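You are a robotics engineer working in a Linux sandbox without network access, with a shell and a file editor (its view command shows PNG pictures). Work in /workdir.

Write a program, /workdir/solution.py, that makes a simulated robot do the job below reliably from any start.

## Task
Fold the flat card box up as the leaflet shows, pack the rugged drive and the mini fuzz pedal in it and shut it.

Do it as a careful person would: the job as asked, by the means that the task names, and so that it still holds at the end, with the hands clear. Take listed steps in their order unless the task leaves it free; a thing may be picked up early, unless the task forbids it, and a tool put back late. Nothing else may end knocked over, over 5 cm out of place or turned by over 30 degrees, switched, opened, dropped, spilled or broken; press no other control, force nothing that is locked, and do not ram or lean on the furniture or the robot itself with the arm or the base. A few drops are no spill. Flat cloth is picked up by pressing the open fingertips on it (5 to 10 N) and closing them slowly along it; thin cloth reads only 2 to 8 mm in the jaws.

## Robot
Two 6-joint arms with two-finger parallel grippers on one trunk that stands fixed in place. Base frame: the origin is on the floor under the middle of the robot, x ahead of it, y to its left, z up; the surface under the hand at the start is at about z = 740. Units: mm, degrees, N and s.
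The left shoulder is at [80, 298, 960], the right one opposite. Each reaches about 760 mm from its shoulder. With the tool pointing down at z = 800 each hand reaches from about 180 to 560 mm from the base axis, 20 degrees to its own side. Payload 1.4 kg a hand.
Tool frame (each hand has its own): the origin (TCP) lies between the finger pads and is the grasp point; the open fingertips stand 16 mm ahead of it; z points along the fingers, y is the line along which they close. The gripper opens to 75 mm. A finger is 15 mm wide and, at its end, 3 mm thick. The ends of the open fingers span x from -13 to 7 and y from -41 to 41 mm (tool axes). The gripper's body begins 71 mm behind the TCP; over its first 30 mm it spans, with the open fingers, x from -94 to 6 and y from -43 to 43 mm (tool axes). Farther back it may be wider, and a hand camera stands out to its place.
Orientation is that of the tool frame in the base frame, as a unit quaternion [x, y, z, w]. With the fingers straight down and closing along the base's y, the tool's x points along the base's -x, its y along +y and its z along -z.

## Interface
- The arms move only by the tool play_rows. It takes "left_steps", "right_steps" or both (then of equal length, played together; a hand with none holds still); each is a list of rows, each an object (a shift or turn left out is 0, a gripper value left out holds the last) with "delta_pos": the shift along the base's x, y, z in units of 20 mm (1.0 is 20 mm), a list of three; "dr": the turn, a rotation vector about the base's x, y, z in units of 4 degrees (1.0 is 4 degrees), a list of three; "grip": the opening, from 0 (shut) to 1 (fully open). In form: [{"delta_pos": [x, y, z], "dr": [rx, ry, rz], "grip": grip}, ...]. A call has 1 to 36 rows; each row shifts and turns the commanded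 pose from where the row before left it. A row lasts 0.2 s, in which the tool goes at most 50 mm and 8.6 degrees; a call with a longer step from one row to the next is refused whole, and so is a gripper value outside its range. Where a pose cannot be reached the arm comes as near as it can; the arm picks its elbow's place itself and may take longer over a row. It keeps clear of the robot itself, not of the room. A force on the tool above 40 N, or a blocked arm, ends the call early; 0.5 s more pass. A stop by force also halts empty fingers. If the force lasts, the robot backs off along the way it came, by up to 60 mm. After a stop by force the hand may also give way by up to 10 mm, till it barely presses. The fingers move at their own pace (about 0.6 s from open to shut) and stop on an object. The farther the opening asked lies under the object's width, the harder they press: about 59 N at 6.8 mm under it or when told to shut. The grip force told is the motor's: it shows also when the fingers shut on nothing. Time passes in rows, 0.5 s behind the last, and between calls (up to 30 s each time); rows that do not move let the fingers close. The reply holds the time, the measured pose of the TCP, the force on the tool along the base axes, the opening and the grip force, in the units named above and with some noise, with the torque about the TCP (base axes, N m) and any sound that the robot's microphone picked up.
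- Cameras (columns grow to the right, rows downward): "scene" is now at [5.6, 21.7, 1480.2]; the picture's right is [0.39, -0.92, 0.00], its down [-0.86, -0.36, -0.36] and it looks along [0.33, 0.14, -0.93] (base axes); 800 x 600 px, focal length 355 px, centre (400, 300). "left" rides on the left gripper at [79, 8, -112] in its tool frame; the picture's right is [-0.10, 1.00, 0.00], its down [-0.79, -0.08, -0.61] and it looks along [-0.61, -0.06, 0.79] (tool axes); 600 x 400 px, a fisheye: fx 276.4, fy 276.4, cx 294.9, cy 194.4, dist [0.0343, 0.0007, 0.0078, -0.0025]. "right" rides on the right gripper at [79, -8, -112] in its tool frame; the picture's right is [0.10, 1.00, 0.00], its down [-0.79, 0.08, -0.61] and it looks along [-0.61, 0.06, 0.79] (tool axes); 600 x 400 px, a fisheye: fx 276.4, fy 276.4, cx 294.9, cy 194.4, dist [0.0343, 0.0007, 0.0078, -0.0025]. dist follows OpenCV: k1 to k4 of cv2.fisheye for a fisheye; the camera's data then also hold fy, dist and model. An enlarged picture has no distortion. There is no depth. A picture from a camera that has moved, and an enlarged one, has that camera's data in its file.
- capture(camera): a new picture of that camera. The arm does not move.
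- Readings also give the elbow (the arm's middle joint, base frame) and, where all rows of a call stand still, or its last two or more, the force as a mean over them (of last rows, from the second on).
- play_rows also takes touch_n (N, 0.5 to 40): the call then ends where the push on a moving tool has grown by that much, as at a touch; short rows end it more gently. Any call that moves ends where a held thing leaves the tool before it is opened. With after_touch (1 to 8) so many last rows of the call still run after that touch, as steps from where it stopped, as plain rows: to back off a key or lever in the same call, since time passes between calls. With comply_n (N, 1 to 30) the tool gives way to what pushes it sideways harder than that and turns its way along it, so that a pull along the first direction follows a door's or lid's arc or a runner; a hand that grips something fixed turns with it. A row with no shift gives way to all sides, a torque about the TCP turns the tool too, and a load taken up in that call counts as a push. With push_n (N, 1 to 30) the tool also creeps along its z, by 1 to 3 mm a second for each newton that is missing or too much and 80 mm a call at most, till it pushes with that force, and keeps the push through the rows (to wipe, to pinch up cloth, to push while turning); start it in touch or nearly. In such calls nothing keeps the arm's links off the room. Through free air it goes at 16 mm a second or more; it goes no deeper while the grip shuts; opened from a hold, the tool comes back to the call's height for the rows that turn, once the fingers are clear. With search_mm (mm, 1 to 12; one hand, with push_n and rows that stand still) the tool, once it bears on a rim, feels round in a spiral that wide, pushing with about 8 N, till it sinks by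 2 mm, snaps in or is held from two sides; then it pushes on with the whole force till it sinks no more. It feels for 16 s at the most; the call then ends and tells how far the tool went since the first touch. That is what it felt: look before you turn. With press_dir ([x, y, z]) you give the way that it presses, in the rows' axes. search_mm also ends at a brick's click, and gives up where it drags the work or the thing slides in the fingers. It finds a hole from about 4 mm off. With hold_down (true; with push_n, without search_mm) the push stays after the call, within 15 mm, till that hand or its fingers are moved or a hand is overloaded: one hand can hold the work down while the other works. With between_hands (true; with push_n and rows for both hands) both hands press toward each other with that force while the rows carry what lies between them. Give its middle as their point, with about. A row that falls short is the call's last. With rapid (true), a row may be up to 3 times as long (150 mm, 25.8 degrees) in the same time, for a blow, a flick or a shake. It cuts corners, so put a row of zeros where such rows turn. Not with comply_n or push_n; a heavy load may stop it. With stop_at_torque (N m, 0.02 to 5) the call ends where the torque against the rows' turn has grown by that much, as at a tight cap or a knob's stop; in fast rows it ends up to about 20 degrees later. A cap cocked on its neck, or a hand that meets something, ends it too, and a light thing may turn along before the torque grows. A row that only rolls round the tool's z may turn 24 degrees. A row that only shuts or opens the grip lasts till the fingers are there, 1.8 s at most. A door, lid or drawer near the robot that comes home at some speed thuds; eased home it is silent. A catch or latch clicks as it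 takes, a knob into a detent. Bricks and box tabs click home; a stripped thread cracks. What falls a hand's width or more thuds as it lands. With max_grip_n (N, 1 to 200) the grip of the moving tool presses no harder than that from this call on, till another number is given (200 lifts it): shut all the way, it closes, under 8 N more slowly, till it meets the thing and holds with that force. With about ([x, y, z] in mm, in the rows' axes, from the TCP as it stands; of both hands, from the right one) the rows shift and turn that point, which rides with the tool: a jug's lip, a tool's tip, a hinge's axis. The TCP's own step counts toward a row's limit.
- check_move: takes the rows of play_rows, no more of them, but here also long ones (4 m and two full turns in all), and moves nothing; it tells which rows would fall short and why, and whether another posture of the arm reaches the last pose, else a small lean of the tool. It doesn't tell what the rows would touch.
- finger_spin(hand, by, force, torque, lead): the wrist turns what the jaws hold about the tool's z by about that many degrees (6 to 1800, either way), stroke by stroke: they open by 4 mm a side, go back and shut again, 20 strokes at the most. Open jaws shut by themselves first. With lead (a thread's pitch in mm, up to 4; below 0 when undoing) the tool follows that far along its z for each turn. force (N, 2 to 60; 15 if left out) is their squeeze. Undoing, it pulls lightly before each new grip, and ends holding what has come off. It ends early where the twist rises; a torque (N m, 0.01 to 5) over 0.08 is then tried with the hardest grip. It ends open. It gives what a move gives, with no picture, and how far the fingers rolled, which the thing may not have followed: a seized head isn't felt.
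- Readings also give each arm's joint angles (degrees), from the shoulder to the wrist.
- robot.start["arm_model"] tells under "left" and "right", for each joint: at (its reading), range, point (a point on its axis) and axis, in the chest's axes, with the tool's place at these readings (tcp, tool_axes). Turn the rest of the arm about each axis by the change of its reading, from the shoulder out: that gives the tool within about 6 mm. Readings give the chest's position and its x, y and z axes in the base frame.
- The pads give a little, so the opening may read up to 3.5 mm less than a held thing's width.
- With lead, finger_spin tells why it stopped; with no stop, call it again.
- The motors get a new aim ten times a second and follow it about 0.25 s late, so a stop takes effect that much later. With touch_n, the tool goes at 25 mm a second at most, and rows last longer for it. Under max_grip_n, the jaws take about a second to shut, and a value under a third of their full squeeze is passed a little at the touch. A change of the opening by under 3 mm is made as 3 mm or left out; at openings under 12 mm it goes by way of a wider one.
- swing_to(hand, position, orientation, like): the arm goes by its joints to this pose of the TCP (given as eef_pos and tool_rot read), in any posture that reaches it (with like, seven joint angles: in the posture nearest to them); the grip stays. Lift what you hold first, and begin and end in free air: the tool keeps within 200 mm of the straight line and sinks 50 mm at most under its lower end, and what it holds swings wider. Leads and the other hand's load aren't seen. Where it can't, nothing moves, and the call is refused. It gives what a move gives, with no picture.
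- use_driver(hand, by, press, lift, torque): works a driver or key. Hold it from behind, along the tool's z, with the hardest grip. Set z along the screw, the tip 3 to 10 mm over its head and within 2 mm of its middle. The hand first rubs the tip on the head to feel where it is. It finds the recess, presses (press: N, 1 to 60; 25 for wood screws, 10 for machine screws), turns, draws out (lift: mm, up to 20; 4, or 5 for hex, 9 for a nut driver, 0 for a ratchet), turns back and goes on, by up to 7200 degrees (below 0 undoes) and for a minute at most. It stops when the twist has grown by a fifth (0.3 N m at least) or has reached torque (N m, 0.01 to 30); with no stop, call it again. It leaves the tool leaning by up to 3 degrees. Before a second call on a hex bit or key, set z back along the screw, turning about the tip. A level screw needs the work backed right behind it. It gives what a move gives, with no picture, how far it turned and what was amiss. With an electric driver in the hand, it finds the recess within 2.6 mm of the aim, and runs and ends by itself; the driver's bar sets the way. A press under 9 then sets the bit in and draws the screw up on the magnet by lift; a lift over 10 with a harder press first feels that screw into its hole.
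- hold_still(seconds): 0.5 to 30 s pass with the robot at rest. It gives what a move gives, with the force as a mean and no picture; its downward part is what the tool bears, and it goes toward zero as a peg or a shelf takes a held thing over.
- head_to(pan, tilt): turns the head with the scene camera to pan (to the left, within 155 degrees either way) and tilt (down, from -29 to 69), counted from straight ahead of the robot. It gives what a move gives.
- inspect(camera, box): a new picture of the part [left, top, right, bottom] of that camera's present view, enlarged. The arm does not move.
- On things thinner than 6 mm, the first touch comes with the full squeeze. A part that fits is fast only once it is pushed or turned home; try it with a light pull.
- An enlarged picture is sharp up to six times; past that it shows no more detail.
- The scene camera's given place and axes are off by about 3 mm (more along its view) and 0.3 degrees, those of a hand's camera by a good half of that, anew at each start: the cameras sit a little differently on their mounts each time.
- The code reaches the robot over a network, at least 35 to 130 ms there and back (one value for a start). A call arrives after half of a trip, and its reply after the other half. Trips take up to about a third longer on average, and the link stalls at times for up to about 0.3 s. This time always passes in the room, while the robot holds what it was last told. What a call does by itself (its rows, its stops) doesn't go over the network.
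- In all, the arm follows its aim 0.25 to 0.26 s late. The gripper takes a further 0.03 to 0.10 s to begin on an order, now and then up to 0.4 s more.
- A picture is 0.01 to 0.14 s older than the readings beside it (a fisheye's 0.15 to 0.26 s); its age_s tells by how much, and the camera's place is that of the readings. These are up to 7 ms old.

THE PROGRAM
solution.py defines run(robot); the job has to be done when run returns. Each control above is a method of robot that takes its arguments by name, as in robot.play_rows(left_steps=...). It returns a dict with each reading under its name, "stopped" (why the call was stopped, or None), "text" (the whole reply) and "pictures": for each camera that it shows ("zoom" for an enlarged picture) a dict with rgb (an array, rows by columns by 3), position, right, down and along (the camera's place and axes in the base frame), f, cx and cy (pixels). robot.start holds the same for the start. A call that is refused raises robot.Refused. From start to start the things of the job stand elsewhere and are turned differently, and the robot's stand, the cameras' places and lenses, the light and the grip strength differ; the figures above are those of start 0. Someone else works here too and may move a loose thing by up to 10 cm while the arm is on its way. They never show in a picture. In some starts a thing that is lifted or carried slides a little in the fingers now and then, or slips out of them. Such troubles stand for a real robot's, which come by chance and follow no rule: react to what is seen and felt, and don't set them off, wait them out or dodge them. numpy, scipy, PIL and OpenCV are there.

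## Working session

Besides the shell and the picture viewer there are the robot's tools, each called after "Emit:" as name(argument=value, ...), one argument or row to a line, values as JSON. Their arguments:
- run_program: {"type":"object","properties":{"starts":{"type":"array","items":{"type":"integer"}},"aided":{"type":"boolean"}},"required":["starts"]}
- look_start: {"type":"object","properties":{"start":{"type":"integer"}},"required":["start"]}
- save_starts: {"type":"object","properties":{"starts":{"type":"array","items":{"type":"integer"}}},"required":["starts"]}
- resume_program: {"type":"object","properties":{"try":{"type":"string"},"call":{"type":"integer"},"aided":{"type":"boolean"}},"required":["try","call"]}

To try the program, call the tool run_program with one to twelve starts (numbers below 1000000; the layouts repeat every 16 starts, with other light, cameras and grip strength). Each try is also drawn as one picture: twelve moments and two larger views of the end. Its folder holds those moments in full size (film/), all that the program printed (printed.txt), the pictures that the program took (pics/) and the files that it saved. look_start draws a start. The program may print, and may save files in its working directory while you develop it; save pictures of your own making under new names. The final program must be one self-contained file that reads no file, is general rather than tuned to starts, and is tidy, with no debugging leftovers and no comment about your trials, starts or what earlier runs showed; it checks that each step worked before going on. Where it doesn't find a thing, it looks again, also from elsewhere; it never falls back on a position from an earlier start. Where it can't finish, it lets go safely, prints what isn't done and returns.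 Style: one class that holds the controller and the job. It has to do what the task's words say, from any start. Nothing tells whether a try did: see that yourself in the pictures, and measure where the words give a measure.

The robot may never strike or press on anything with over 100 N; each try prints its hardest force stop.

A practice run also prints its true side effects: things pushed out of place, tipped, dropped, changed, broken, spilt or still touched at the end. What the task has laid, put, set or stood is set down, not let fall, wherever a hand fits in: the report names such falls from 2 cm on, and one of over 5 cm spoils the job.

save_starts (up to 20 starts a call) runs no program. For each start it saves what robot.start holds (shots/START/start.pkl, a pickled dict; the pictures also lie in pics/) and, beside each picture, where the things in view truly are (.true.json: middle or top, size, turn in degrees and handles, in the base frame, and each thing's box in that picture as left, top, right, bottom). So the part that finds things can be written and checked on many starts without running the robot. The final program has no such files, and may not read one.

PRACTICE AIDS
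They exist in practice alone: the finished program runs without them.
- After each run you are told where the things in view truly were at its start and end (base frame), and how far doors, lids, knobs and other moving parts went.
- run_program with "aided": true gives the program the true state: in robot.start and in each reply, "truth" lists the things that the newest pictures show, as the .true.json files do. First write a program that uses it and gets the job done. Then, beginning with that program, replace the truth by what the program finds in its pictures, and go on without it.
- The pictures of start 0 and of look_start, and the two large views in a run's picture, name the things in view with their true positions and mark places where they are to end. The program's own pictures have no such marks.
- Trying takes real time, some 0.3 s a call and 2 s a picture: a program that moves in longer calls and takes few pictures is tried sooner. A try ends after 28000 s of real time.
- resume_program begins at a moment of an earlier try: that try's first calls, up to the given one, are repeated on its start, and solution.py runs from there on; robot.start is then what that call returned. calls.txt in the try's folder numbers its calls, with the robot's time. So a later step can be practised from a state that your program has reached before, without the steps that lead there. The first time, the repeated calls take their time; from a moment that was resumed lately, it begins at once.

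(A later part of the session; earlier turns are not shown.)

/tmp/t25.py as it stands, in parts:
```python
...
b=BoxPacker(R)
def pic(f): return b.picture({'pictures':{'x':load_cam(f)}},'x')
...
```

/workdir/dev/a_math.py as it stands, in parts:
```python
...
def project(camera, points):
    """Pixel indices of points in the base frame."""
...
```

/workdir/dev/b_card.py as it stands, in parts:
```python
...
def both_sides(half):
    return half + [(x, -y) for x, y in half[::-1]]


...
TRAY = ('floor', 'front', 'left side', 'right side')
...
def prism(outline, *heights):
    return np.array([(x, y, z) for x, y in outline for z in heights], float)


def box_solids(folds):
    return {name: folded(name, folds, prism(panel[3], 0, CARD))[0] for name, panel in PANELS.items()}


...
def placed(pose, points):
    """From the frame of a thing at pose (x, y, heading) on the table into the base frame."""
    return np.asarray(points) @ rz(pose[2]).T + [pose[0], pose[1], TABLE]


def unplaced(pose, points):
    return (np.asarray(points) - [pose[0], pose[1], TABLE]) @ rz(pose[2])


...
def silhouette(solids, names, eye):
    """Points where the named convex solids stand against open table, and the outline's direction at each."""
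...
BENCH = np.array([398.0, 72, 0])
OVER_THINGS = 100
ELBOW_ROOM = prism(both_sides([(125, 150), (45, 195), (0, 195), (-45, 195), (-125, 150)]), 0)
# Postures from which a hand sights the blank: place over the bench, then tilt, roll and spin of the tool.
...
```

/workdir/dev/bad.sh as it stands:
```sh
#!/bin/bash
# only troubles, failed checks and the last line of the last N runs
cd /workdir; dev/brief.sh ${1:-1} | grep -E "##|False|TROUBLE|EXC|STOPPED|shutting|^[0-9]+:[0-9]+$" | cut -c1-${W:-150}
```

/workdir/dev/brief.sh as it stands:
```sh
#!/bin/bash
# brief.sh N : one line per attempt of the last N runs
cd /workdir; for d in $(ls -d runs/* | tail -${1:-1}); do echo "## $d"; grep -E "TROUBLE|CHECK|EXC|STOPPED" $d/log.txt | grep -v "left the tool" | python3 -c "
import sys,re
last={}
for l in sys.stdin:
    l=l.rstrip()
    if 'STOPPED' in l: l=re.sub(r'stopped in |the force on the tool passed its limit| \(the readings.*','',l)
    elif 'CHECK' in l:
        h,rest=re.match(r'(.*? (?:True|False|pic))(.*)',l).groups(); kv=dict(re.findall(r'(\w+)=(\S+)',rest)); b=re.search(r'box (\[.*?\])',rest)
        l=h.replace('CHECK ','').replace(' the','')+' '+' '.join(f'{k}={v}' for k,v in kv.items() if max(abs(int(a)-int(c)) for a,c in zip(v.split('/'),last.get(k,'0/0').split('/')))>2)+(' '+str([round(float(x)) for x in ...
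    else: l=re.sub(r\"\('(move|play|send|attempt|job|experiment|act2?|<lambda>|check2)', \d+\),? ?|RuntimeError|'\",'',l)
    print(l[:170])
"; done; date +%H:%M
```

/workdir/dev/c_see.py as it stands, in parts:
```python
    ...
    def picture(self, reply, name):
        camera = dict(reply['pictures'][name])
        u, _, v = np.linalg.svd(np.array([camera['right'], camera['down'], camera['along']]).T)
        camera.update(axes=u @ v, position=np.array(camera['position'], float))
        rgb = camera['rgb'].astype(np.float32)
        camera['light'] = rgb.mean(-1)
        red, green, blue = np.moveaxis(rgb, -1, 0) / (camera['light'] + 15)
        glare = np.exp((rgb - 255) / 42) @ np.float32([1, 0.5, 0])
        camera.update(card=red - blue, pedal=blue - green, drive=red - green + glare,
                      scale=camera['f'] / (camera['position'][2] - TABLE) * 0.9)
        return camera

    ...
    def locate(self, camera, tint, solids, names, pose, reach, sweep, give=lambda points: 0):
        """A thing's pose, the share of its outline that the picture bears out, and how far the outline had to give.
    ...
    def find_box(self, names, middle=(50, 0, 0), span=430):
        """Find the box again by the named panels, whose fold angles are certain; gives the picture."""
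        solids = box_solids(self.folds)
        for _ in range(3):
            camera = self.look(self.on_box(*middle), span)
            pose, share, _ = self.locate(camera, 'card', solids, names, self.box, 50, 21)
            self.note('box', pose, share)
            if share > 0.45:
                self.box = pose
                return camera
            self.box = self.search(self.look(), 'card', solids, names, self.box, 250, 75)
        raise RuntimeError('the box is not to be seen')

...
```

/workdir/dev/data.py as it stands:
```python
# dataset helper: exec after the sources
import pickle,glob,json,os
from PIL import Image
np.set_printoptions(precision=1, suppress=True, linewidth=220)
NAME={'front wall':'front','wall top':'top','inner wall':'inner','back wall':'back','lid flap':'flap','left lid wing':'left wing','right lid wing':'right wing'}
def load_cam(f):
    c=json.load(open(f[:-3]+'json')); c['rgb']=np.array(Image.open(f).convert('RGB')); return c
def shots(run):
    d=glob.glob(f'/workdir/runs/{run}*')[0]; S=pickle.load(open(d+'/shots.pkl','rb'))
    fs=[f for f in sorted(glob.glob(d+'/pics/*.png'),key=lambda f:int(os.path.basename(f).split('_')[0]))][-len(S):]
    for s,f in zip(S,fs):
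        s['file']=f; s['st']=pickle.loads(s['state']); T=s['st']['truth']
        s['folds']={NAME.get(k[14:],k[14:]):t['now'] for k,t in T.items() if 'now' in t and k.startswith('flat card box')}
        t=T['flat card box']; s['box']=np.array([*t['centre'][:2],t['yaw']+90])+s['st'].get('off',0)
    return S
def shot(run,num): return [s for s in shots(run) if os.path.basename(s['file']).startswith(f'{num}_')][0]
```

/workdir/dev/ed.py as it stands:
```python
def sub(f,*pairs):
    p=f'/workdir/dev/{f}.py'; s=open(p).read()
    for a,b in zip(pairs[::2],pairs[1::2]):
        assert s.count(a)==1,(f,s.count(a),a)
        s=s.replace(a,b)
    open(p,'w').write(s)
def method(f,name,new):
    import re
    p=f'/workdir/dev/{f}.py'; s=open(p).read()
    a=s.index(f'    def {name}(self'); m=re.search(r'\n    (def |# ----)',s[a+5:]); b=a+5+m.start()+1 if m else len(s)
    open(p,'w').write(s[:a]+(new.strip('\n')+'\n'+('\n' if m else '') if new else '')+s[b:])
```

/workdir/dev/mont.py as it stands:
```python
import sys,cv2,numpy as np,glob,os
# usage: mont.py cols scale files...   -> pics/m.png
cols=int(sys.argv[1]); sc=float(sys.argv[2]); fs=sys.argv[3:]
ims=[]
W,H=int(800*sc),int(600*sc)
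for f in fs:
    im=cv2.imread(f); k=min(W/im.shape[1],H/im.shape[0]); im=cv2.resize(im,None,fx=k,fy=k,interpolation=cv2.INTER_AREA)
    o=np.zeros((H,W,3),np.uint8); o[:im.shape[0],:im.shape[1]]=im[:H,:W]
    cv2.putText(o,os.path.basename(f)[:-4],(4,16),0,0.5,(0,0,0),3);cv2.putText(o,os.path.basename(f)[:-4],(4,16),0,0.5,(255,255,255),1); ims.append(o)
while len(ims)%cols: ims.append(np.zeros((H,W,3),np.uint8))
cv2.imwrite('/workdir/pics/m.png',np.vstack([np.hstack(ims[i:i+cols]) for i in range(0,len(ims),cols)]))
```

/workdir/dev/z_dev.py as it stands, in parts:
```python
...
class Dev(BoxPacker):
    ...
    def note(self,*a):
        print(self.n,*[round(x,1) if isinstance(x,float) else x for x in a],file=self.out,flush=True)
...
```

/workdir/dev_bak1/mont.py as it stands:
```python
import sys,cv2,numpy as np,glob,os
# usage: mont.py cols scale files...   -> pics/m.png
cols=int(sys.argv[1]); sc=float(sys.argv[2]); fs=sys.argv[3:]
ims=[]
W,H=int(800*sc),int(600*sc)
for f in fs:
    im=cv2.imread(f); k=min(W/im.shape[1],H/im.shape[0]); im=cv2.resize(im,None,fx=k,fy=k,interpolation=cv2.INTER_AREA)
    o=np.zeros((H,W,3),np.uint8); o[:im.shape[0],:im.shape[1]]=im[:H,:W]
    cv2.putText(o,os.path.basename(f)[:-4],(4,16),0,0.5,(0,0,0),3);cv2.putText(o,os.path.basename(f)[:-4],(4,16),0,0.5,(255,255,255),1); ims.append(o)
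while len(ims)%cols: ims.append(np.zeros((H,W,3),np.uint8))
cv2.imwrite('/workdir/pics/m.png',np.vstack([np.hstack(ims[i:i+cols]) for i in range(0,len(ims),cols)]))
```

```bash
cd /workdir; dev/bad.sh 126 | cut -c1-260
```

```text
## runs/036_start12
## runs/037_start12
## runs/038_start13
## runs/039_start12
## runs/040_start12
275 EXC [(fold_front, 733), (follow, 418), (call, 784)] (stop)
## runs/041_start12
249 EXC [(raise_front, 722), (call, 794)] (stop)
## runs/042_start12
283 EXC [(lock_front, 746), (call, 794)] (stop)
## runs/043_start12
## runs/044_start12
287 STOPPED row 4 (right hand):  at 40 N
287 EXC [(park, 429), (call, 796)] (stop)
## runs/045_start12
## runs/046_start12
## runs/047_start13
131 EXC [(fold_side, 650), (flick, 631), (rise, 598), ] (the right hand does not reach [387.  43. 753.] [nan nan nan nan nan nan])
## runs/048_start13
91 STOPPED row 4 (right hand):  at 40 N
91 EXC [(pry, 848), (call, 800)] (stop)
## runs/049_start13
84 EXC [(pry, 854), (call, 800)] (stop)
## runs/050_start13
170 EXC [(pry, 624), (call, 752)] (stop)
## runs/051_start13
## runs/052_start13
## runs/053_start13
186 EXC [] AssertionError()
## runs/054_start13
186 EXC [(call, 769)] (stop)
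## runs/055_start13
195 EXC [] AssertionError()
## runs/056_start13
195 EXC [(raise_front, 703), (call, 777)] (stop)
## runs/057_start13
## runs/058_start13
## runs/059_start13
## runs/060_start13
## runs/061_start13
## runs/062_start13
## runs/063_start13
340 EXC [(twist_wings, 809), ] (the right hand does not reach [505.  -6. 861.] [nan nan nan nan nan nan])
## runs/064_start13
## runs/065_start13
365 STOPPED row 13 (right hand):  at 40 N
365 EXC [(carry, 824), (call, 894)] (stop)
## runs/066_start13
## runs/067_start13
376 EXC [(lower_lid, 844), (travel, 604), ] (the right hand does not reach [481. -48. 889.] [ 11.6  32.3 114.3  -2.3  35.9 122.3])
## runs/068_start13
## runs/069_start13
## runs/070_start13
455 EXC [(tuck_flap, 883), (call, 933)] (stop)
## runs/071_start13
## runs/072_start13
375 EXC [(crease_flap, 812), ] (the right hand does not reach [457.  62. 967.] [nan nan nan nan nan nan])
## runs/073_start13
## runs/074_start13
## runs/075_start13
## runs/076_start13
## runs/077_start13
## runs/078_start13
438 EXC [(tuck_flap, 882), (call, 934)] (stop)
## runs/079_start13
## runs/080_start13
## runs/081_start13
## runs/083_start0
65 moving drive aside False  [371,168,61]
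95 sliding blank within reach False  [388,70,14]
104 sliding blank within reach False  [387,69,9]
113 sliding blank within reach False  [386,69,7]
122 sliding blank within reach False  [386,69,6]
122 EXC [(make_room, 1336), ] (it did not work)
## runs/083_start13
48 sliding blank within reach False  [374,66,6]
57 sliding blank within reach False  [377,68,5]
## runs/083_start3
94 sliding blank within reach False  [399,91,1]
## runs/084_start1
66 moving drive aside False  [403,133,23]
99 sliding blank within reach False  [391,81,6]
336 locking front wall False ls=70/70 rb=0/95 F=53/89 T=21/85 I=10/95 [396,76,4]
510 STOPPED row 3 (right hand): the arm was blocked (hand on something outside); the commanded pose is now the measured one
510 TROUBLE [(shut_lid, 1302), (tuck_flap, 1293), ] (stopped in row 3 (right hand): the arm was blocked (hand on something outside); the commanded pos
512 STOPPED row 4 (right hand): the arm was blocked (hand on something outside); the commanded pose is now the measured one
512 EXC [(close, 1440), (withdraw, 553), (rise, 539), ] (stopped in row 4 (right hand): the arm was blocked (hand on something outside); the commanded
## runs/084_start8
96 sliding blank within reach False  [380,84,0]
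160 folding left side up False ls=9/0 [383,80,1]
292 folding front wall up False F=0/5 [382,80,1]
299 STOPPED row 4 (left hand):  at 40 N
299 TROUBLE [(pry, 1028), ] (stopped in row 4 (left hand): the force on the tool passed its limit at 40 N (the readings are from after the stop); the 
303 folding front wall up False rs=86/86 rf=81/81 rb=94/0 T=6/0 [382,80,1]
392 TROUBLE [(fold_lid_parts, 1253), (raise_lid, 1188), (check_grip, 1198)] (no grip on the left wing)
470 STOPPED row 4 (right hand): the arm was blocked (hand on something outside); the commanded pose is now the measured one
470 TROUBLE [(shut_lid, 1301), (back_stop, 1281), ] (stopped in row 4 (right hand): the arm was blocked (hand on something outside); the commanded pos
476 shutting lid pic L=0/5 [382,72,1]
## runs/084_start9
68 sliding blank within reach False  [389,69,3]
467 STOPPED row 10 (right hand): the arm was blocked (hand on something outside); the commanded pose is now the measured one
467 TROUBLE [(shut_lid, 1302), (tuck_flap, 1293), ] (stopped in row 10 (right hand): the arm was blocked (hand on something outside); the commanded po
469 STOPPED row 4 (right hand): the arm was blocked (hand on something outside); the commanded pose is now the measured one
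469 EXC [(close, 1440), (withdraw, 553), (rise, 539), ] (stopped in row 4 (right hand): the arm was blocked (hand on something outside); the commanded
## runs/085_start9
## runs/086_start9
## runs/087_start9
## runs/088_start9
## runs/089_start9
## runs/090_start1
525 shutting lid pic rb=88/94 B=54/60 L=69/30 fl=65/73 lw=103/0 [377,81,4]
## runs/091_start1
## runs/092_start1
## runs/093_start1
## runs/094_start1
## runs/095_start9
## runs/096_start9
## runs/097_start1
## runs/098_start1
553 TROUBLE [(shut_lid, 1330), (tuck_flap, 1325), (check, 1315)] (the lid does not go down)
560 shutting lid False ls=89/89 rs=89/88 lf=90/0 rf=90/0 lb=89/95 rb=89/94 F=89/89 T=92/85 I=89/95 B=85/60 L=79/35 fl=68/73 lw=103/0 rw=103/101 [384,7
580 TROUBLE [(shut_lid, 1330), (tuck_flap, 1325), (check, 1315)] (the lid does not go down)
587 shutting lid False B=85/65 L=80/30 rw=103/0 [385,75,-1]
607 TROUBLE [(shut_lid, 1330), (tuck_flap, 1325), (check, 1315)] (the lid does not go down)
614 shutting lid False B=85/10 L=80/85 lw=102/95 rw=102/99 [386,76,-1]
635 TROUBLE [(shut_lid, 1330), (tuck_flap, 1325), (check, 1315)] (the lid does not go down)
642 shutting lid False  [387,76,-1]
642 EXC [(close, 1476), ] (it did not work)
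## runs/099_start1
532 EXC [(close, 1479), (mark, 1525), (dump, 1523)] AttributeError("Cant get local object experiment.<locals>.<lambda>")
## runs/100_start1
558 shutting lid False ls=89/89 rs=89/88 lf=90/0 rf=90/0 lb=89/95 rb=89/94 F=89/89 T=90/85 I=92/95 B=86/47 L=87/69 fl=91/73 lw=103/103 rw=103/102 [384
558 EXC [(close, 1479), ] (it did not work)
## runs/101_start1
558 shutting lid False ls=89/89 rs=89/88 lf=90/0 rf=90/0 lb=89/95 rb=89/94 F=89/89 T=89/85 I=90/95 B=86/47 L=86/69 fl=91/73 lw=103/103 rw=103/102 [384
574 TROUBLE [(shut_lid, 1334), (tuck_flap, 1327)] (the flap does not go in)
585 shutting lid True B=87/88 L=93/92 fl=87/86 [385,77,0]
## runs/102_start1
565 shutting lid False ls=89/89 rs=89/88 lf=90/0 rf=90/0 lb=89/95 rb=89/94 F=89/89 T=90/85 I=89/95 B=86/88 L=86/84 fl=91/86 lw=103/103 rw=103/102 [384
576 shutting lid True L=96/92 fl=84/86 [384,77,0]
## runs/103_start9
497 shutting lid True ls=90/89 rs=89/89 lf=90/0 rf=90/0 lb=89/91 rb=89/96 F=89/89 T=86/85 I=94/95 B=87/88 L=92/92 fl=87/86 lw=102/103 rw=102/103 [390,
## runs/104_start10
65 moving drive aside False  [506,244,-56]
81 STOPPED row 14 (right hand):  at 40 N
81 TROUBLE [(set_aside, 962), (carry, 906), (set_down, 881), ] (stopped in row 14 (right hand): the force on the tool passed its limit at 40 N (the re
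106 EXC [(make_room, 1396), (clear_of, 1387), (find_item, 804)] (the drive is not to be seen)
## runs/104_start2
94 sliding blank within reach False  [400,74,3]
150 STOPPED row 3 (left hand):  at 40 N
150 TROUBLE [(pry, 1027), ] (stopped in row 3 (left hand): the force on the tool passed its limit at 40 N (the readings are from after the stop); the 
154 folding left side up False  [395,73,1]
195 STOPPED row 3 (right hand):  at 40 N
195 TROUBLE [(pry, 1027), ] (stopped in row 3 (right hand): the force on the tool passed its limit at 40 N (the readings are from after the stop); the
199 folding right side up False  [395,74,1]
205 STOPPED row 2 (right hand):  at 40 N
205 TROUBLE [(pry, 1032), ] (stopped in row 2 (right hand): the force on the tool passed its limit at 40 N (the readings are from after the stop); the
210 folding right side up False  [395,74,1]
216 STOPPED row 2 (right hand):  at 40 N
216 TROUBLE [(pry, 1032), ] (stopped in row 2 (right hand): the force on the tool passed its limit at 40 N (the readings are from after the stop); the
221 folding right side up False  [396,73,1]
238 STOPPED row 9 (right hand):  at 40 N
238 TROUBLE [(fold_side, 1054), ] (stopped in row 9 (right hand): the force on the tool passed its limit at 40 N (the readings are from after the stop
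245 folding right side up False rs=11/0 [395,73,1]
245 EXC [(build_sides, 1465), (raise_side, 1422), ] (it did not work)
## runs/104_start3
97 sliding blank within reach False  [405,107,0]
207 STOPPED row 9 (right hand):  at 40 N
207 TROUBLE [(fold_side, 1054), ] (stopped in row 9 (right hand): the force on the tool passed its limit at 40 N (the readings are from after the stop
214 folding right side up False rs=11/0 [393,97,-2]
233 STOPPED row 9 (right hand):  at 40 N
233 TROUBLE [(fold_side, 1054), ] (stopped in row 9 (right hand): the force on the tool passed its limit at 40 N (the readings are from after the stop
240 folding right side up False rs=18/0 [389,97,-3]
247 STOPPED row 3 (right hand):  at 40 N
247 TROUBLE [(pry, 1027), ] (stopped in row 3 (right hand): the force on the tool passed its limit at 40 N (the readings are from after the stop); the
251 folding right side up False  [389,96,-3]
269 STOPPED row 8 (right hand):  at 40 N
269 TROUBLE [(fold_side, 1054), ] (stopped in row 8 (right hand): the force on the tool passed its limit at 40 N (the readings are from after the stop
276 folding right side up False rs=23/0 [389,93,-3]
276 EXC [(build_sides, 1465), (raise_side, 1422), ] (it did not work)
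## runs/104_start8
95 sliding blank within reach False  [381,104,1]
197 STOPPED row 3 (right hand):  at 40 N
197 TROUBLE [(pry, 1027), ] (stopped in row 3 (right hand): the force on the tool passed its limit at 40 N (the readings are from after the stop); the
201 folding right side up False  [388,94,1]
257 turning right ears in False rs=0/81 rf=0/85 [389,96,3]
270 turning right ears in False  [389,96,3]
293 STOPPED row 6 (left hand):  at 41 N
293 TROUBLE [(fold_ear, 1085), ] (stopped in row 6 (left hand): the force on the tool passed its limit at 41 N (the readings are from after the stop);
299 turning left ears in False ls=81/81 rs=79/79 lf=-31/-30 rf=85/85 lb=95/96 rb=98/98 [389,95,2]
304 STOPPED row 7 (left hand):  at 40 N
304 TROUBLE [(fold_ear, 1085), ] (stopped in row 7 (left hand): the force on the tool passed its limit at 40 N (the readings are from after the stop);
310 turning left ears in False rb=98/0 [389,94,2]
315 STOPPED row 6 (left hand):  at 40 N
315 TROUBLE [(fold_ear, 1085), ] (stopped in row 6 (left hand): the force on the tool passed its limit at 40 N (the readings are from after the stop);
321 turning left ears in False rb=98/98 [389,94,2]
321 EXC [(build_ears, 1469), (turn_ears_in, 1436), ] (it did not work)
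## runs/105_start3
224 STOPPED row 2 (right hand):  at 40 N
## runs/106_start10
65 moving drive aside False  [506,244,-56]
111 sliding blank within reach False  [404,92,-7]
177 folding left side up False ls=6/0 [405,77,-2]
360 locking front wall False ls=80/80 rs=-0/82 F=18/89 T=6/85 I=1/95 [410,75,-2]
386 locking front wall False  [410,76,-2]
412 locking front wall False  [411,78,-3]
412 EXC [(build_front, 1488), ] (it did not work)
## runs/106_start2
91 sliding blank within reach False  [401,74,3]
341 locking front wall False ls=71/71 rs=-0/85 F=0/89 T=17/85 I=12/95 [404,69,3]
544 shutting lid True lb=90/96 rb=90/95 T=83/85 I=96/95 B=87/88 L=92/92 fl=87/86 [404,73,1]
## runs/106_start3
94 sliding blank within reach False  [404,108,0]
152 STOPPED row 2 (left hand):  at 40 N
328 locking front wall False ls=71/72 rs=-0/83 F=52/89 T=18/85 I=11/95 [396,100,0]
527 shutting lid True lb=89/94 rb=89/91 T=83/85 I=96/95 B=87/88 L=92/92 fl=87/86 [386,92,2]
## runs/106_start8
102 sliding blank within reach False  [383,103,1]
162 STOPPED row 2 (left hand):  at 40 N
209 folding right side up False  [388,92,2]
312 folding front wall up False T=0/8 [385,87,2]
555 shutting lid False T=81/85 I=98/95 B=87/88 L=92/76 fl=88/86 [383,92,2]
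580 shutting lid False lb=89/95 rb=89/94 [383,95,2]
607 shutting lid False  [383,94,2]
633 shutting lid True L=95/92 [383,92,2]
## runs/107_start3
## runs/108_start10
## runs/109_start3
## runs/110_start0
94 sliding blank within reach False  [398,67,9]
162 folding left side up False  [392,74,3]
306 folding front wall up False F=0/5 [393,70,4]
499 packing drive False rs=89/89 rf=90/0 rb=94/95 I=102/95 [390,67,2]
521 TROUBLE [(pack, 1002), (draw_nearer, 946)] (the pedal is out of reach)
525 packing pedal False  [390,67,2]
525 TROUBLE [(pack, 1002), (draw_nearer, 946)] (the pedal is out of reach)
529 packing pedal False  [390,67,2]
529 TROUBLE [(pack, 1002), (draw_nearer, 946)] (the pedal is out of reach)
533 packing pedal False  [390,67,2]
533 TROUBLE [(pack, 1002), (draw_nearer, 946)] (the pedal is out of reach)
537 packing pedal False  [390,67,2]
537 TROUBLE [(pack, 1002), (draw_nearer, 946)] (the pedal is out of reach)
541 packing pedal False  [390,67,2]
541 EXC [(fill, 1559), ] (it did not work)
## runs/110_start1
96 sliding blank within reach False  [394,77,5]
109 sliding blank within reach False  [392,73,3]
437 folding wings and flap in False B=0/47 lw=79/78 rw=0/102 [381,73,-1]
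437 EXC [(build_lid, 1549), ] (it did not work)
## runs/110_start4
65 moving drive aside False  [447,202,-32]
85 moving drive aside False  [447,202,-32]
110 moving drive aside False  [447,202,-32]
133 moving drive aside False  [447,202,-32]
156 moving drive aside False  [447,202,-32]
180 moving drive aside False  [447,202,-32]
180 EXC [(make_room, 1453), ] (it did not work)
## runs/110_start5
68 moving drive aside False  [466,281,0]
103 sliding blank within reach False  [396,111,0]
316 TROUBLE [(lock_front, 1206)] (the inner wall slipped from under the finger)
324 locking front wall False rs=87/87 rf=81/81 rb=95/95 T=-2/85 I=-1/95 [391,94,1]
333 TROUBLE [(lock_front, 1206)] (the inner wall slipped from under the finger)
341 locking front wall False  [391,93,1]
350 TROUBLE [(lock_front, 1206)] (the inner wall slipped from under the finger)
358 locking front wall False  [390,93,1]
367 TROUBLE [(lock_front, 1206)] (the inner wall slipped from under the finger)
375 locking front wall False rb=95/92 [390,92,1]
375 EXC [(build_front, 1514), ] (it did not work)
## runs/110_start6
102 sliding blank within reach False  [387,87,-2]
297 folding front wall up False F=-0/5 T=8/0 [392,82,-1]
512 packing pedal False rf=90/0 [393,79,0]
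533 packing pedal False  [393,79,0]
554 packing pedal False  [393,79,0]
575 packing pedal False  [393,79,0]
596 packing pedal False  [393,79,0]
596 EXC [(fill, 1559), ] (it did not work)
## runs/110_start7
56 sliding blank within reach False  [400,69,4]
124 folding left side up False  [391,74,1]
139 folding left side up False  [392,77,1]
291 folding front wall up False F=0/10 T=-2/56 [392,78,2]
323 TROUBLE [(lock_front, 1206)] (the inner wall slipped from under the finger)
331 locking front wall False ls=78/81 rs=86/84 lf=75/75 rf=84/83 rb=94/95 T=-2/85 I=-2/95 [391,77,2]
340 TROUBLE [(lock_front, 1206)] (the inner wall slipped from under the finger)
348 locking front wall False  [391,77,2]
357 TROUBLE [(lock_front, 1206)] (the inner wall slipped from under the finger)
365 locking front wall False  [391,76,2]
374 TROUBLE [(lock_front, 1206)] (the inner wall slipped from under the finger)
382 locking front wall False  [391,76,2]
382 EXC [(build_front, 1514), ] (it did not work)
## runs/111_start11
67 making room for blank False  [374,47,14]
188 folding right side up False  [394,66,2]
203 folding right side up False  [395,58,2]
461 STOPPED row 3 (right hand):  at 40 N
522 EXC [(fill, 1599), (pack, 1017), (grasps, 893), (clears_robot, 351), (turn_of, 44), (scipy.spatial.transform._rotation.Rotation.from_matrix, 1159)
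## runs/111_start12
163 folding right side up False  [404,63,1]
509 shutting lid True lb=90/95 rb=90/95 T=84/85 I=95/95 B=87/88 L=93/90 fl=87/86 [401,76,2]
## runs/111_start13
84 making room for blank False  [389,67,3]
395 TROUBLE [(lock_front, 1226)] (the inner wall slipped from under the finger)
403 locking front wall False ls=85/85 lf=83/0 rf=83/0 F=50/89 T=54/85 I=25/95 [400,68,4]
614 shutting lid True rb=92/96 T=80/85 I=98/95 B=87/88 L=92/90 fl=87/86 [403,75,2]
## runs/111_start14
61 making room for blank False  [390,83,-3]
138 folding left side up False  [395,79,-1]
198 folding right side up False  [394,79,-1]
326 folding front wall up False F=0/5 [399,73,0]
520 EXC [(fill, 1599), (pack, 1017), (grasps, 893), (clears_robot, 351), (turn_of, 44), (scipy.spatial.transform._rotation.Rotation.from_matrix, 1159)
## runs/111_start15
66 making room for blank False  [379,168,17]
93 making room for blank False  [379,168,17]
116 making room for blank False  [400,84,4]
238 folding right side up False  [398,79,2]
253 folding right side up False  [398,71,3]
268 folding right side up False  [399,65,4]
647 TROUBLE [(shut_lid, 1442), (tuck_flap, 1422)] (the flap does not go in)
654 shutting lid False lb=89/94 rb=89/93 T=86/85 I=93/95 B=85/47 L=77/45 [387,86,6]
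680 shutting lid True B=87/88 L=92/90 fl=88/86 [392,86,7]
## runs/111_start9
324 TROUBLE [(lock_front, 1226)] (the inner wall slipped from under the finger)
332 locking front wall False rs=90/87 lf=83/0 rf=84/0 rb=93/94 F=32/89 T=55/85 I=20/95 [416,69,4]
358 locking front wall False rs=90/90 lf=86/0 [416,68,4]
367 TROUBLE [(lock_front, 1226)] (the inner wall slipped from under the finger)
375 locking front wall False ls=85/86 lf=83/0 F=49/89 I=26/95 [416,68,4]
606 shutting lid True rb=89/93 T=86/85 I=93/95 B=87/88 L=94/92 fl=86/86 [403,75,1]
## runs/112_start0
67 making room for blank False  [371,168,61]
94 making room for blank False  [371,168,61]
117 making room for blank False  [394,69,10]
134 making room for blank False  [393,70,4]
365 STOPPED row 2 (left hand):  at 40 N
371 folding front wall up False F=0/5 [394,71,4]
477 TROUBLE [(fold, 1583), (fold_lid_parts, 1366), (raise_lid, 1291), (check_grip, 1295)] (no grip on the right wing)
485 folding wings and flap in False rs=90/89 rf=90/0 rb=94/94 B=90/47 L=6/15 fl=-1/4 [339,52,17]
485 EXC [(build_lid, 1587), ] (folding the wings and the flap in did not work)
## runs/112_start1
66 making room for blank False  [403,133,23]
95 making room for blank False  [403,133,23]
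110 making room for blank False  [401,76,5]
597 shutting lid True T=80/85 I=99/95 B=87/88 L=93/92 fl=87/86 [406,82,2]
## runs/112_start4
65 making room for blank False  [450,193,-32]
76 making room for blank False  [450,193,-32]
100 making room for blank False  [450,193,-32]
123 making room for blank False  [397,85,-4]
243 folding right side up False  [398,78,-2]
400 TROUBLE [(lock_front, 1225)] (the inner wall slipped from under the finger)
408 locking front wall False ls=87/87 rs=85/87 lf=94/0 rf=122/0 rb=97/95 F=61/89 T=62/85 I=2/95 [403,75,-3]
565 packing pedal False rs=90/90 rw=103/103 [390,75,1]
613 shutting lid True lb=90/96 rb=90/97 T=92/85 I=87/95 B=87/88 L=93/94 fl=87/86 [399,75,2]
## runs/112_start5
63 making room for blank False  [466,281,0]
76 making room for blank False  [466,281,0]
87 making room for blank False  [466,281,0]
112 making room for blank False  [466,281,0]
133 making room for blank False  [396,111,-1]
415 locking front wall False ls=87/87 lf=85/0 rf=85/0 F=53/89 T=55/85 I=63/95 [391,100,-1]
618 shutting lid True B=88/88 L=94/92 fl=85/86 [383,96,2]
## runs/112_start7
66 making room for blank False  [404,68,5]
426 STOPPED row 4 (right hand):  at 40 N
525 shutting lid True T=82/85 I=97/95 B=87/88 L=92/92 fl=87/86 [399,81,2]
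## runs/113_start0
440 EXC [(mark, 1685), (dump, 1683)] AttributeError("Cant get local object experiment.<locals>.bad")
## runs/114_start0
479 TROUBLE [(fold, 1608), (fold_lid_parts, 1384), (raise_lid, 1309), (bad, 1762)] (forced)
489 folding wings and flap in False rs=90/89 rb=94/94 B=91/47 fl=-1/4 [323,35,24]
523 TROUBLE [(fold, 1608), (fold_lid_parts, 1385), (fold_wing, 1373), (bad, 1762)] (forced)
531 folding wings and flap in False L=6/0 fl=-12/8 rw=135/76 [342,36,24]
715 shutting lid False lb=88/94 T=84/85 L=0/45 [395,74,5]
741 shutting lid True rb=89/94 T=89/85 I=90/95 B=87/88 L=92/90 fl=87/86 [404,74,6]
## runs/115_start0
725 shutting lid False ls=89/89 rs=89/89 lf=90/0 lb=88/94 rb=89/94 F=89/89 T=82/85 I=97/95 B=82/47 L=66/48 fl=76/76 lw=102/102 rw=103/103 [398,73,5]
725 EXC [(close, 1644), ] (shutting the lid did not work)
## runs/116_start0
722 shutting lid False ls=89/89 rs=89/89 lf=90/0 rf=90/0 lb=89/94 rb=89/94 F=89/89 T=85/85 I=94/95 B=84/47 L=72/48 fl=76/76 lw=103/102 rw=103/103 [388
722 EXC [(close, 1644), ] (shutting the lid did not work)
## runs/117_start0
726 shutting lid False ls=89/89 rs=89/89 lf=90/0 rf=90/0 lb=89/94 rb=89/94 F=89/89 T=86/85 I=93/95 B=82/47 L=67/45 fl=76/76 lw=103/102 rw=103/103 [381
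726 EXC [(close, 1648), ] (shutting the lid did not work)
## runs/118_start0
733 shutting lid True ls=90/89 rs=90/89 lf=90/0 rf=90/0 lb=90/94 rb=90/94 F=89/89 T=85/85 I=94/95 B=87/88 L=92/92 fl=87/86 lw=103/102 rw=103/103 [372,
## runs/119_start18
67 making room for blank False  [429,98,7]
92 making room for blank False  [429,98,7]
213 folding right side up False  [400,70,1]
228 STOPPED row 2 (right hand):  at 40 N
416 bending back wall False B=0/4 [384,74,1]
618 shutting lid True lb=90/93 rb=90/94 T=84/85 I=95/95 B=87/88 L=93/94 fl=87/86 [387,77,4]
## runs/119_start19
67 making room for blank False  [488,228,5]
94 making room for blank False  [488,228,5]
111 making room for blank False  [408,110,2]
179 STOPPED row 2 (left hand):  at 40 N
574 shutting lid True lb=90/95 rb=90/94 T=89/85 I=90/95 B=87/88 L=93/92 fl=86/86 [371,97,2]
## runs/119_start22
93 making room for blank False  [389,166,-13]
117 making room for blank False  [389,166,-13]
134 making room for blank False  [393,92,-4]
255 folding right side up False  [394,75,-1]
274 folding right side up False  [395,70,-1]
405 folding front wall up False T=4/0 [394,65,0]
664 shutting lid True rs=90/88 lb=91/95 rb=91/96 T=81/85 I=98/95 B=87/88 L=92/92 fl=87/86 rw=103/103 [380,87,6]
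## runs/119_start24
24 EXC [(survey, 1490), (find_item, 849)] (the drive is not to be seen)
## runs/119_start26
69 making room for blank False  [510,243,-56]
80 making room for blank False  [510,243,-56]
108 making room for blank False  [510,243,-56]
132 making room for blank False  [410,86,-7]
403 TROUBLE [(lock_front, 1243)] (the inner wall slipped from under the finger)
411 locking front wall False ls=85/85 rs=83/84 lf=84/0 rf=84/0 rb=95/95 F=57/89 T=39/85 I=3/95 [413,79,-2]
421 TROUBLE [(lock_front, 1243)] (the inner wall slipped from under the finger)
429 locking front wall False rs=86/86 T=48/85 I=15/95 [413,78,-2]
462 STOPPED row 3 (left hand):  at 42 N
462 TROUBLE [(bend_back, 1272), (take_tray, 1261), (go, 546), ] (stopped in row 3 (left hand): the force on the tool passed its limit at 42 N (the rea
467 bending back wall False rs=90/87 I=59/95 [418,76,-2]
473 STOPPED row 3 (left hand):  at 41 N
473 TROUBLE [(bend_back, 1272), (take_tray, 1261), (go, 546), ] (stopped in row 3 (left hand): the force on the tool passed its limit at 41 N (the rea
478 bending back wall False  [420,75,-2]
485 STOPPED row 3 (left hand):  at 44 N
485 TROUBLE [(bend_back, 1272), (take_tray, 1261), (go, 546), ] (stopped in row 3 (left hand): the force on the tool passed its limit at 44 N (the rea
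490 bending back wall False  [425,73,-2]
490 EXC [(build_lid, 1621), ] (bending the back wall did not work)
## runs/119_start27
60 making room for blank False  [371,44,14]
82 making room for blank False  [371,44,14]
201 folding right side up False  [388,65,2]
387 locking front wall False lf=85/0 F=-0/89 T=0/85 I=63/95 [397,58,2]
414 locking front wall False T=54/85 [397,57,2]
442 locking front wall False  [397,56,2]
469 locking front wall False  [398,56,1]
497 locking front wall False  [397,55,1]
524 locking front wall False  [399,56,1]
524 EXC [(build_front, 1580), ] (locking the front wall did not work)
## runs/119_start30
59 making room for blank False  [381,85,-3]
294 folding front wall up False  [391,78,2]
311 folding front wall up False  [390,78,2]
581 shutting lid True lb=90/94 rb=90/96 T=86/85 I=94/95 B=87/88 L=92/92 fl=87/86 [380,79,6]
## runs/120_start27
389 STOPPED row 2 (right hand):  at 40 N
## runs/121_start27
## runs/122_start26
404 TROUBLE [(lock_front, 1253), (bear_on, 1244)] (the inner wall slipped from under the finger)
416 locking front wall False ls=81/82 rs=82/81 lf=83/0 rf=82/0 lb=94/93 rb=95/95 F=57/89 T=38/85 I=1/95 [415,79,-2]
427 TROUBLE [(lock_front, 1253), (bear_on, 1244)] (the inner wall slipped from under the finger)
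439 locking front wall False  [417,79,-4]
450 TROUBLE [(lock_front, 1253), (bear_on, 1244)] (the inner wall slipped from under the finger)
## runs/124_start26
## runs/125_start26
405 turning right ears in False ls=95/95 rs=160/93 lf=-43/-44 rf=59/60 lb=-44/-44 rb=-76/26 [394,80,-5]
## runs/126_start36
69 making room for blank False  [451,195,-32]
81 making room for blank False  [451,195,-32]
106 making room for blank False  [451,195,-32]
123 making room for blank False  [400,90,-6]
579 shutting lid True lb=90/95 rb=90/98 T=90/85 I=89/95 B=87/88 L=93/92 fl=86/86 [384,77,4]
## runs/126_start37
68 making room for blank False  [463,279,0]
79 making room for blank False  [463,279,0]
90 making room for blank False  [463,279,0]
117 making room for blank False  [463,279,0]
132 making room for blank False  [396,110,-1]
600 shutting lid True lb=90/95 rb=90/97 T=89/85 I=90/95 B=87/88 L=94/94 fl=85/86 [366,98,5]
## runs/126_start39
67 making room for blank False  [404,68,4]
169 folding left side up False ls=85/85 lf=-13/-12 lb=-13/-12 [399,76,1]
567 shutting lid True lb=89/96 rb=90/98 T=90/85 I=89/95 B=87/88 L=92/90 fl=88/86 [384,81,2]
## runs/126_start40
97 making room for blank False  [288,202,15]
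121 making room for blank False  [288,202,15]
143 making room for blank False  [378,104,2]
264 folding right side up False  [386,80,3]
406 folding front wall up False  [388,79,4]
671 shutting lid True rs=90/89 lb=90/96 rb=90/97 T=88/85 I=91/95 B=87/88 L=93/92 fl=87/86 rw=103/105 [370,97,4]
## runs/126_start41
61 making room for blank False  [404,67,6]
79 making room for blank False  [402,69,4]
150 STOPPED row 2 (left hand):  at 40 N
599 shutting lid True rb=89/94 T=89/85 I=90/95 B=87/88 L=94/94 fl=85/86 [387,78,4]
## runs/126_start42
65 making room for blank False  [510,239,-56]
78 making room for blank False  [510,239,-56]
105 making room for blank False  [510,239,-56]
127 making room for blank False  [409,94,-7]
247 folding right side up False  [409,68,-1]
529 EXC [(build_lid, 1658), (folded_in, 1640), (see_lid, 1616), (find_box, 835)] (the box is not to be seen)
## runs/126_start43
68 making room for blank False  [372,50,14]
139 STOPPED row 2 (left hand):  at 40 N
294 folding front wall up False  [391,74,3]
536 packing pedal False F=89/89 I=99/95 [390,73,1]
606 shutting lid True lb=90/96 rb=90/94 T=86/85 I=93/95 B=87/88 L=94/94 fl=86/86 [386,76,2]
## runs/126_start44
510 shutting lid True lb=90/94 rb=90/98 T=95/85 I=84/95 B=87/88 L=92/90 fl=88/86 [388,75,2]
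16:00
```

```bash
cd /workdir && sed -i '2i [ "${1:-1}" -gt 12 ] && { echo "count of last runs, max 12"; exit; }' dev/bad.sh; grep -E "^[0-9]+ box " runs/126_start42/log.txt | tail -8; for d in runs/126_start*; do grep -E "^[0-9]+ box " $d/log.txt | awk '{printf "%d",$NF*10}' | sed 's/10/A/g'; echo " $d"; done; f=$(ls runs/126_start42/pics/*zoom.png | tail -5 | head -2); python3 dev/mont.py 2 0.8 $f
```

```text
406 box [414.1  67.6   1.7] 1.0
429 box [414.4  67.2   1.6] 1.0
439 box [415.3  67.7   1.5] 1.0
455 box [405.8  75.1   0.4] 0.9
456 box [405.9  75.1   0.4] 0.8
524 box [395.6  78.9   3.7] 0.4
526 box [393.9  78.8   3.6] 0.4
528 box [396.4  78.9   3.8] 0.4
AAAAAA8888877777777777AAA7777777 runs/126_start36
999999987777777777777777AAA8888888 runs/126_start37
AAAA999999999899999999AA97777777 runs/126_start39
777779AAAA99A99999999999999AAAA7778878 runs/126_start40
999A9999999999999999A98997777777 runs/126_start41
AAAAAA88788878888888887788AAA98444 runs/126_start42
9999AA9A999999A9999A9998999999998 runs/126_start43
999999998999999999AAA7777777 runs/126_start44
```

View /workdir/pics/m.png

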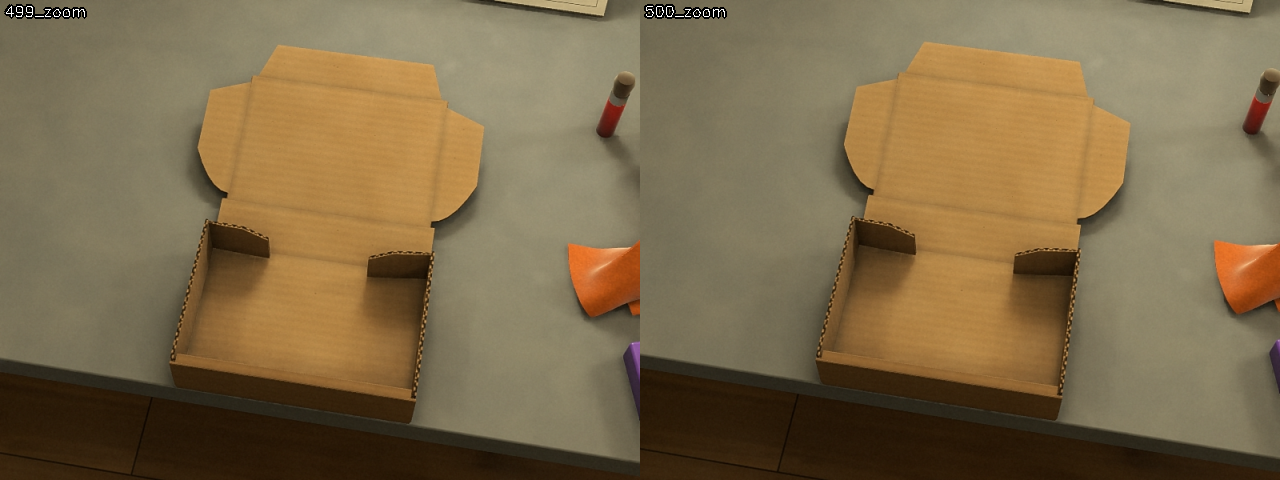

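```bash
cd /workdir && cat > /tmp/t30.py <<'EOF'
import sys; __name__='x'
exec(open('/tmp/t25.py').read())
s=[s for s in shots('126_start42') if s['n']==524][0]; b.__dict__.update(s['st']); c=pic(s['file']); c['position']=c['position']+b.scene_shift
print(b.edge,b.bench,s['box'],b.folds)
so=box_solids(b.folds); pose,share,_=b.locate(c,'card',so,TRAY,b.box,50,21); print(pose,share)
pts,_=silhouette(so,TRAY,unplaced(pose,c['position'])); im=c['rgb'][...,::-1].copy(); t=cv2.cvtColor(np.uint8(np.clip(c['card']*200,0,255)),cv2.COLOR_GRAY2BGR)
for p in project(c,placed(pose,pts)): cv2.circle(t,tuple(int(round(v)) for v in p),1,(0,0,255),-1)
cv2.imwrite('/workdir/pics/m.png',np.hstack([im[100:560,150:650],t[100:560,150:650]]))
EOF
python3 /tmp/t30.py
```

```text
339.0 [409.  72.   0.] [390.  79.   3.] {'front': 89, 'top': 85, 'inner': 95, 'back': 10, 'lid': 0, 'flap': 52, 'left tab': 0.0, 'left side': 89, 'left front ear': np.float64(83.0), 'left back ear': np.float64(94.0), 'left wing': 100, 'right tab': 0.0, 'right side': 89, 'right front ear': np.float64(78.0), 'right back ear': np.float64(97.0), 'right wing': 100}
[395.6  78.9   3.7] 0.36585365853658536
```

View /workdir/pics/m.png

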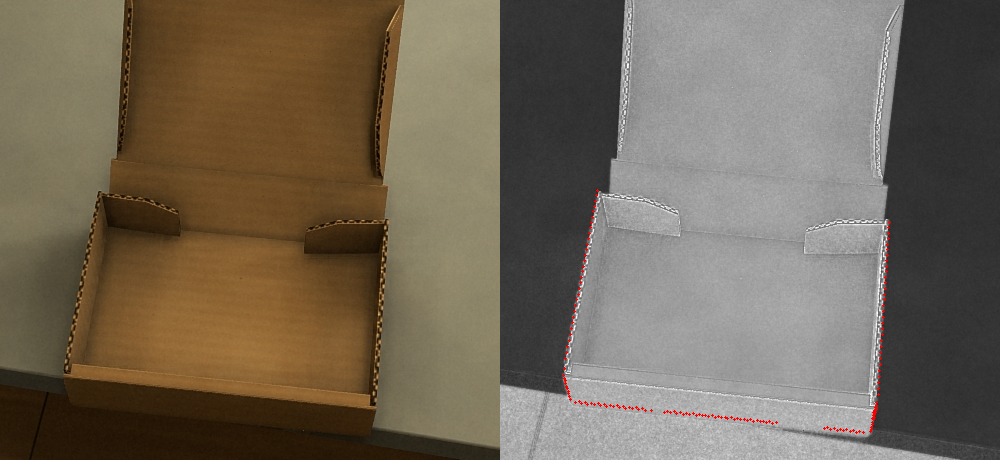

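```bash
cd /workdir && cat > /tmp/t31.py <<'EOF'
import sys; __name__='x'
exec(open('/tmp/t25.py').read())
for run,ns in (('126_start42',(455,456,524,526,528)),('119_start26',(467,490)),('126_start44',None),('126_start39',None)):
  S=[s for s in shots(run) if s['cam']=='zoom']
  if ns is None: ns=[int(l.split()[0]) for l in open(f'/workdir/runs/{run}/log.txt') if re.match(r'\d+ box',l)][-6::2]
  for s in S:
    if s['n'] not in ns: continue
    b.__dict__.update(s['st']); c=pic(s['file']); c['position']=c['position']+b.scene_shift
    rgb=c['rgb'].astype(np.float32); c['a']=(rgb[...,0]-rgb[...,2])/80; c['b']=c['card']*np.sqrt(c['light']/60); c['c']=(rgb[...,0]-rgb[...,1])/40
    so=box_solids(b.folds); print(run,s['n'],end=' ')
    for t in('card','a','b','c'):
        pose,share,_=b.locate(c,t,so,TRAY,b.box,50,21); print(t,pose-s['box'],round(share,2),end=' | ')
    print()
EOF
python3 /tmp/t31.py
```

```text
126_start42 455 card [ 2.8 -0.9  0.4] 0.86 | a [22.2 -0.4  0.4] 0.71 | b [ 2.8 -0.7  0.4] 0.98 | c [ 2.6 -0.6  0.4] 0.86 | 
126_start42 456 card [ 2.9 -0.9  0.4] 0.84 | a [22.4 -0.4  0.3] 0.72 | b [ 2.9 -0.7  0.5] 0.99 | c [ 2.8 -0.6  0.5] 0.84 | 
126_start42 524 card [ 5.6 -0.1  0.7] 0.37 | a [21.8  1.1  0.5] 0.71 | b [21.4  1.1  0.4] 0.79 | c [21.8  1.1  0.6] 0.74 | 
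126_start42 526 card [ 3.9 -0.2  0.6] 0.39 | a [22.   1.1  0.5] 0.7 | b [21.6  1.   0.5] 0.77 | c [22.   1.1  0.6] 0.75 | 
126_start42 528 card [ 6.4 -0.1  0.8] 0.39 | a [21.9  1.1  0.5] 0.71 | b [21.4  1.   0.5] 0.76 | c [21.9  1.1  0.5] 0.74 | 
119_start26 467 card [ 0.7  2.5 -0.3] 0.48 | a [ 2.6  1.9 -0.3] 0.85 | b [ 2.5  2.4 -0.3] 0.87 | c [ 2.7  2.  -0.3] 0.91 | 
119_start26 490 card [ 1.   2.8 -0.2] 0.54 | a [ 2.7  2.3 -0.2] 0.86 | b [ 2.8  2.8 -0.3] 0.92 | c [ 2.8  2.4 -0.3] 0.92 | 
126_start44 339 card [ 0.7  2.5 -0.6] 0.71 | a [19.1  4.2 -0.2] 0.63 | b [ 0.9  2.7 -0.5] 0.76 | c [19.   4.2 -0.2] 0.65 | 
126_start44 433 card [0.3 1.9 0.1] 0.71 | a [19.4  3.3  0.4] 0.63 | b [0.8 2.3 0.4] 0.8 | c [19.4  3.3  0.4] 0.64 | 
126_start44 480 card [0.3 1.7 0.1] 0.71 | a [19.4  3.3  0.4] 0.63 | b [0.7 2.2 0.3] 0.81 | c [19.3  3.3  0.4] 0.64 | 
126_start39 396 card [ 1.9 -4.8  0.3] 0.69 | a [20.1 -3.3  0.5] 0.61 | b [19.4 -3.5  0.4] 0.64 | c [20.  -3.2  0.6] 0.64 | 
126_start39 492 card [ 2.4 -4.2 -0. ] 0.7 | a [21.1 -2.6  0.2] 0.68 | b [20.6 -2.7  0.3] 0.66 | c [21.  -2.6  0.2] 0.69 | 
126_start39 535 card [ 2.  -4.  -0.1] 0.7 | a [20.9 -2.5  0. ] 0.69 | b [ 2.2 -3.1  0. ] 0.88 | c [20.8 -2.5  0.1] 0.71 | 
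```

```bash
cd /workdir && python3 - <<'EOF'
exec(open('dev/ed.py').read())
sub('c_see',"""drive=red - green + glare,
""","""drive=red - green + glare,
                      lit=(rgb[..., 0] - rgb[..., 2]) / 80,
""","""            self.note('box', pose, share)
""","""            if names == TRAY and pose[0] < self.edge + 68:
                # Beyond the table the ground may have the card's hue, but the tray's lit rim still stands out.
                rim = {'rim': RIM, 'back': solids['back'], 'lid': solids['lid']}
                pose, share, _ = max((pose, share, _), self.locate(camera, 'lit', rim, ['rim'], pose, 13, 3),
                                     key=lambda found: found[1])
            self.note('box', pose, share)
""")
sub('b_card',"OVER_THINGS = 100\n","RIM = prism(both_sides([(64, 92.9), (-68.8, 92.9)]), 44, 45)\nOVER_THINGS = 100\n")
s=open('/tmp/t31.py').read()
s=s.replace("""    for t in('card','a','b','c'):
        pose,share,_=b.locate(c,t,so,TRAY,b.box,50,21); print(t,pose-s['box'],round(share,2),end=' | ')
""","""    pose,share,_=b.locate(c,'card',so,TRAY,b.box,50,21); print(pose-s['box'],round(share,2),end=' | ')
    for dx in (-8,0,8):
        p,share,_=b.locate(c,'lit',{'rim': RIM, 'back': so['back'], 'lid': so['lid']},['rim'],pose+[dx,0,0],13,3); print(p-s['box'],round(share,2),end=' | ')
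""")
open('/tmp/t31.py','w').write(s)
EOF
python3 /tmp/t31.py; grep -E "CHECK packing pedal|CHECK packing the pedal|pack |item pedal|STOPPED|TEXT" runs/126_start43/log.txt | tail -12 | cut -c1-200
```

```text
126_start42 455 [ 2.8 -0.9  0.4] 0.86 | [ 3.9 -1.1  0.4] 0.74 | [ 3.9 -1.1  0.4] 0.74 | [ 3.9 -1.1  0.4] 0.74 | 
126_start42 456 [ 2.9 -0.9  0.4] 0.84 | [ 4.  -1.1  0.4] 0.75 | [ 4.  -1.1  0.4] 0.75 | [ 4.  -1.1  0.4] 0.75 | 
126_start42 524 [ 5.6 -0.1  0.7] 0.37 | [ 4.2 -0.6  0.5] 0.73 | [ 4.2 -0.6  0.5] 0.73 | [ 4.2 -0.6  0.5] 0.73 | 
126_start42 526 [ 3.9 -0.2  0.6] 0.39 | [ 4.4 -0.7  0.5] 0.74 | [ 4.4 -0.7  0.5] 0.74 | [ 4.4 -0.7  0.5] 0.74 | 
126_start42 528 [ 6.4 -0.1  0.8] 0.39 | [ 4.3 -0.6  0.5] 0.73 | [ 4.3 -0.6  0.5] 0.73 | [ 4.3 -0.6  0.5] 0.73 | 
119_start26 467 [ 0.7  2.5 -0.3] 0.48 | [-15.2   1.5  -0.3] 0.5 | [-15.2   1.5  -0.3] 0.5 | [ 2.1  0.9 -0.3] 0.15 | 
119_start26 490 [ 1.   2.8 -0.2] 0.54 | [-15.6   0.8  -0.3] 0.56 | [-15.6   1.9  -0.3] 0.51 | [5.2 2.4 1.9] 0.22 | 
126_start44 339 [ 0.7  2.5 -0.6] 0.71 | [ 1.9  3.2 -0.3] 0.69 | [ 1.9  3.2 -0.3] 0.69 | [ 1.9  3.2 -0.3] 0.69 | 
126_start44 433 [0.3 1.9 0.1] 0.71 | [1.7 2.5 0.4] 0.73 | [1.7 2.5 0.4] 0.73 | [1.7 2.5 0.4] 0.73 | 
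126_start44 480 [0.3 1.7 0.1] 0.71 | [1.7 2.5 0.4] 0.72 | [1.7 2.5 0.4] 0.72 | [1.7 2.5 0.4] 0.72 | 
126_start39 396 [ 1.9 -4.8  0.3] 0.69 | [ 2.9 -4.1  0.5] 0.67 | [ 2.9 -4.1  0.5] 0.67 | [ 2.9 -4.1  0.5] 0.67 | 
126_start39 492 [ 2.4 -4.2 -0. ] 0.7 | [ 3.4 -3.5  0.1] 0.72 | [ 3.4 -3.5  0.1] 0.72 | [ 3.4 -3.5  0.1] 0.72 | 
126_start39 535 [ 2.  -4.  -0.1] 0.7 | [ 3.1 -3.3  0. ] 0.72 | [ 3.1 -3.3  0. ] 0.72 | [ 3.1 -3.3  0. ] 0.72 | 
553 TEXT ['every row is in reach']
554 TEXT ['every row is in reach']
555 TEXT ['every row is in reach']
556 TEXT ['every row is in reach']
557 TEXT ['every row is in reach']
558 TEXT ['every row is in reach']
558 pack pedal 0.0 right [ 302.7 -161.5   56. ] 12
561 item pedal [ 300.  -161.8   56. ] 88 0.3
573   mv pack r [ -15.6 -152.2   74.3] err [-2.1 -2.2 -0.7] F [ 6.8  6.3 -2. ] w 72.5
578 item pedal [396.9  32.6   0.3] 87 0.1
578 CHECK packing the pedal True ls=89/89 rs=89/89 lf=90/84 rf=90/85 lb=94/96 rb=95/94 F=89/89 T=80/85 I=99/95 B=46/47 fl=0/76 lw=104/104 rw=103/104 box [389.5  73.4   0.6] err [ 2.5  3.4 -0.4] t0
602 item pedal [399.   45.    0.3] 0 0.0
```

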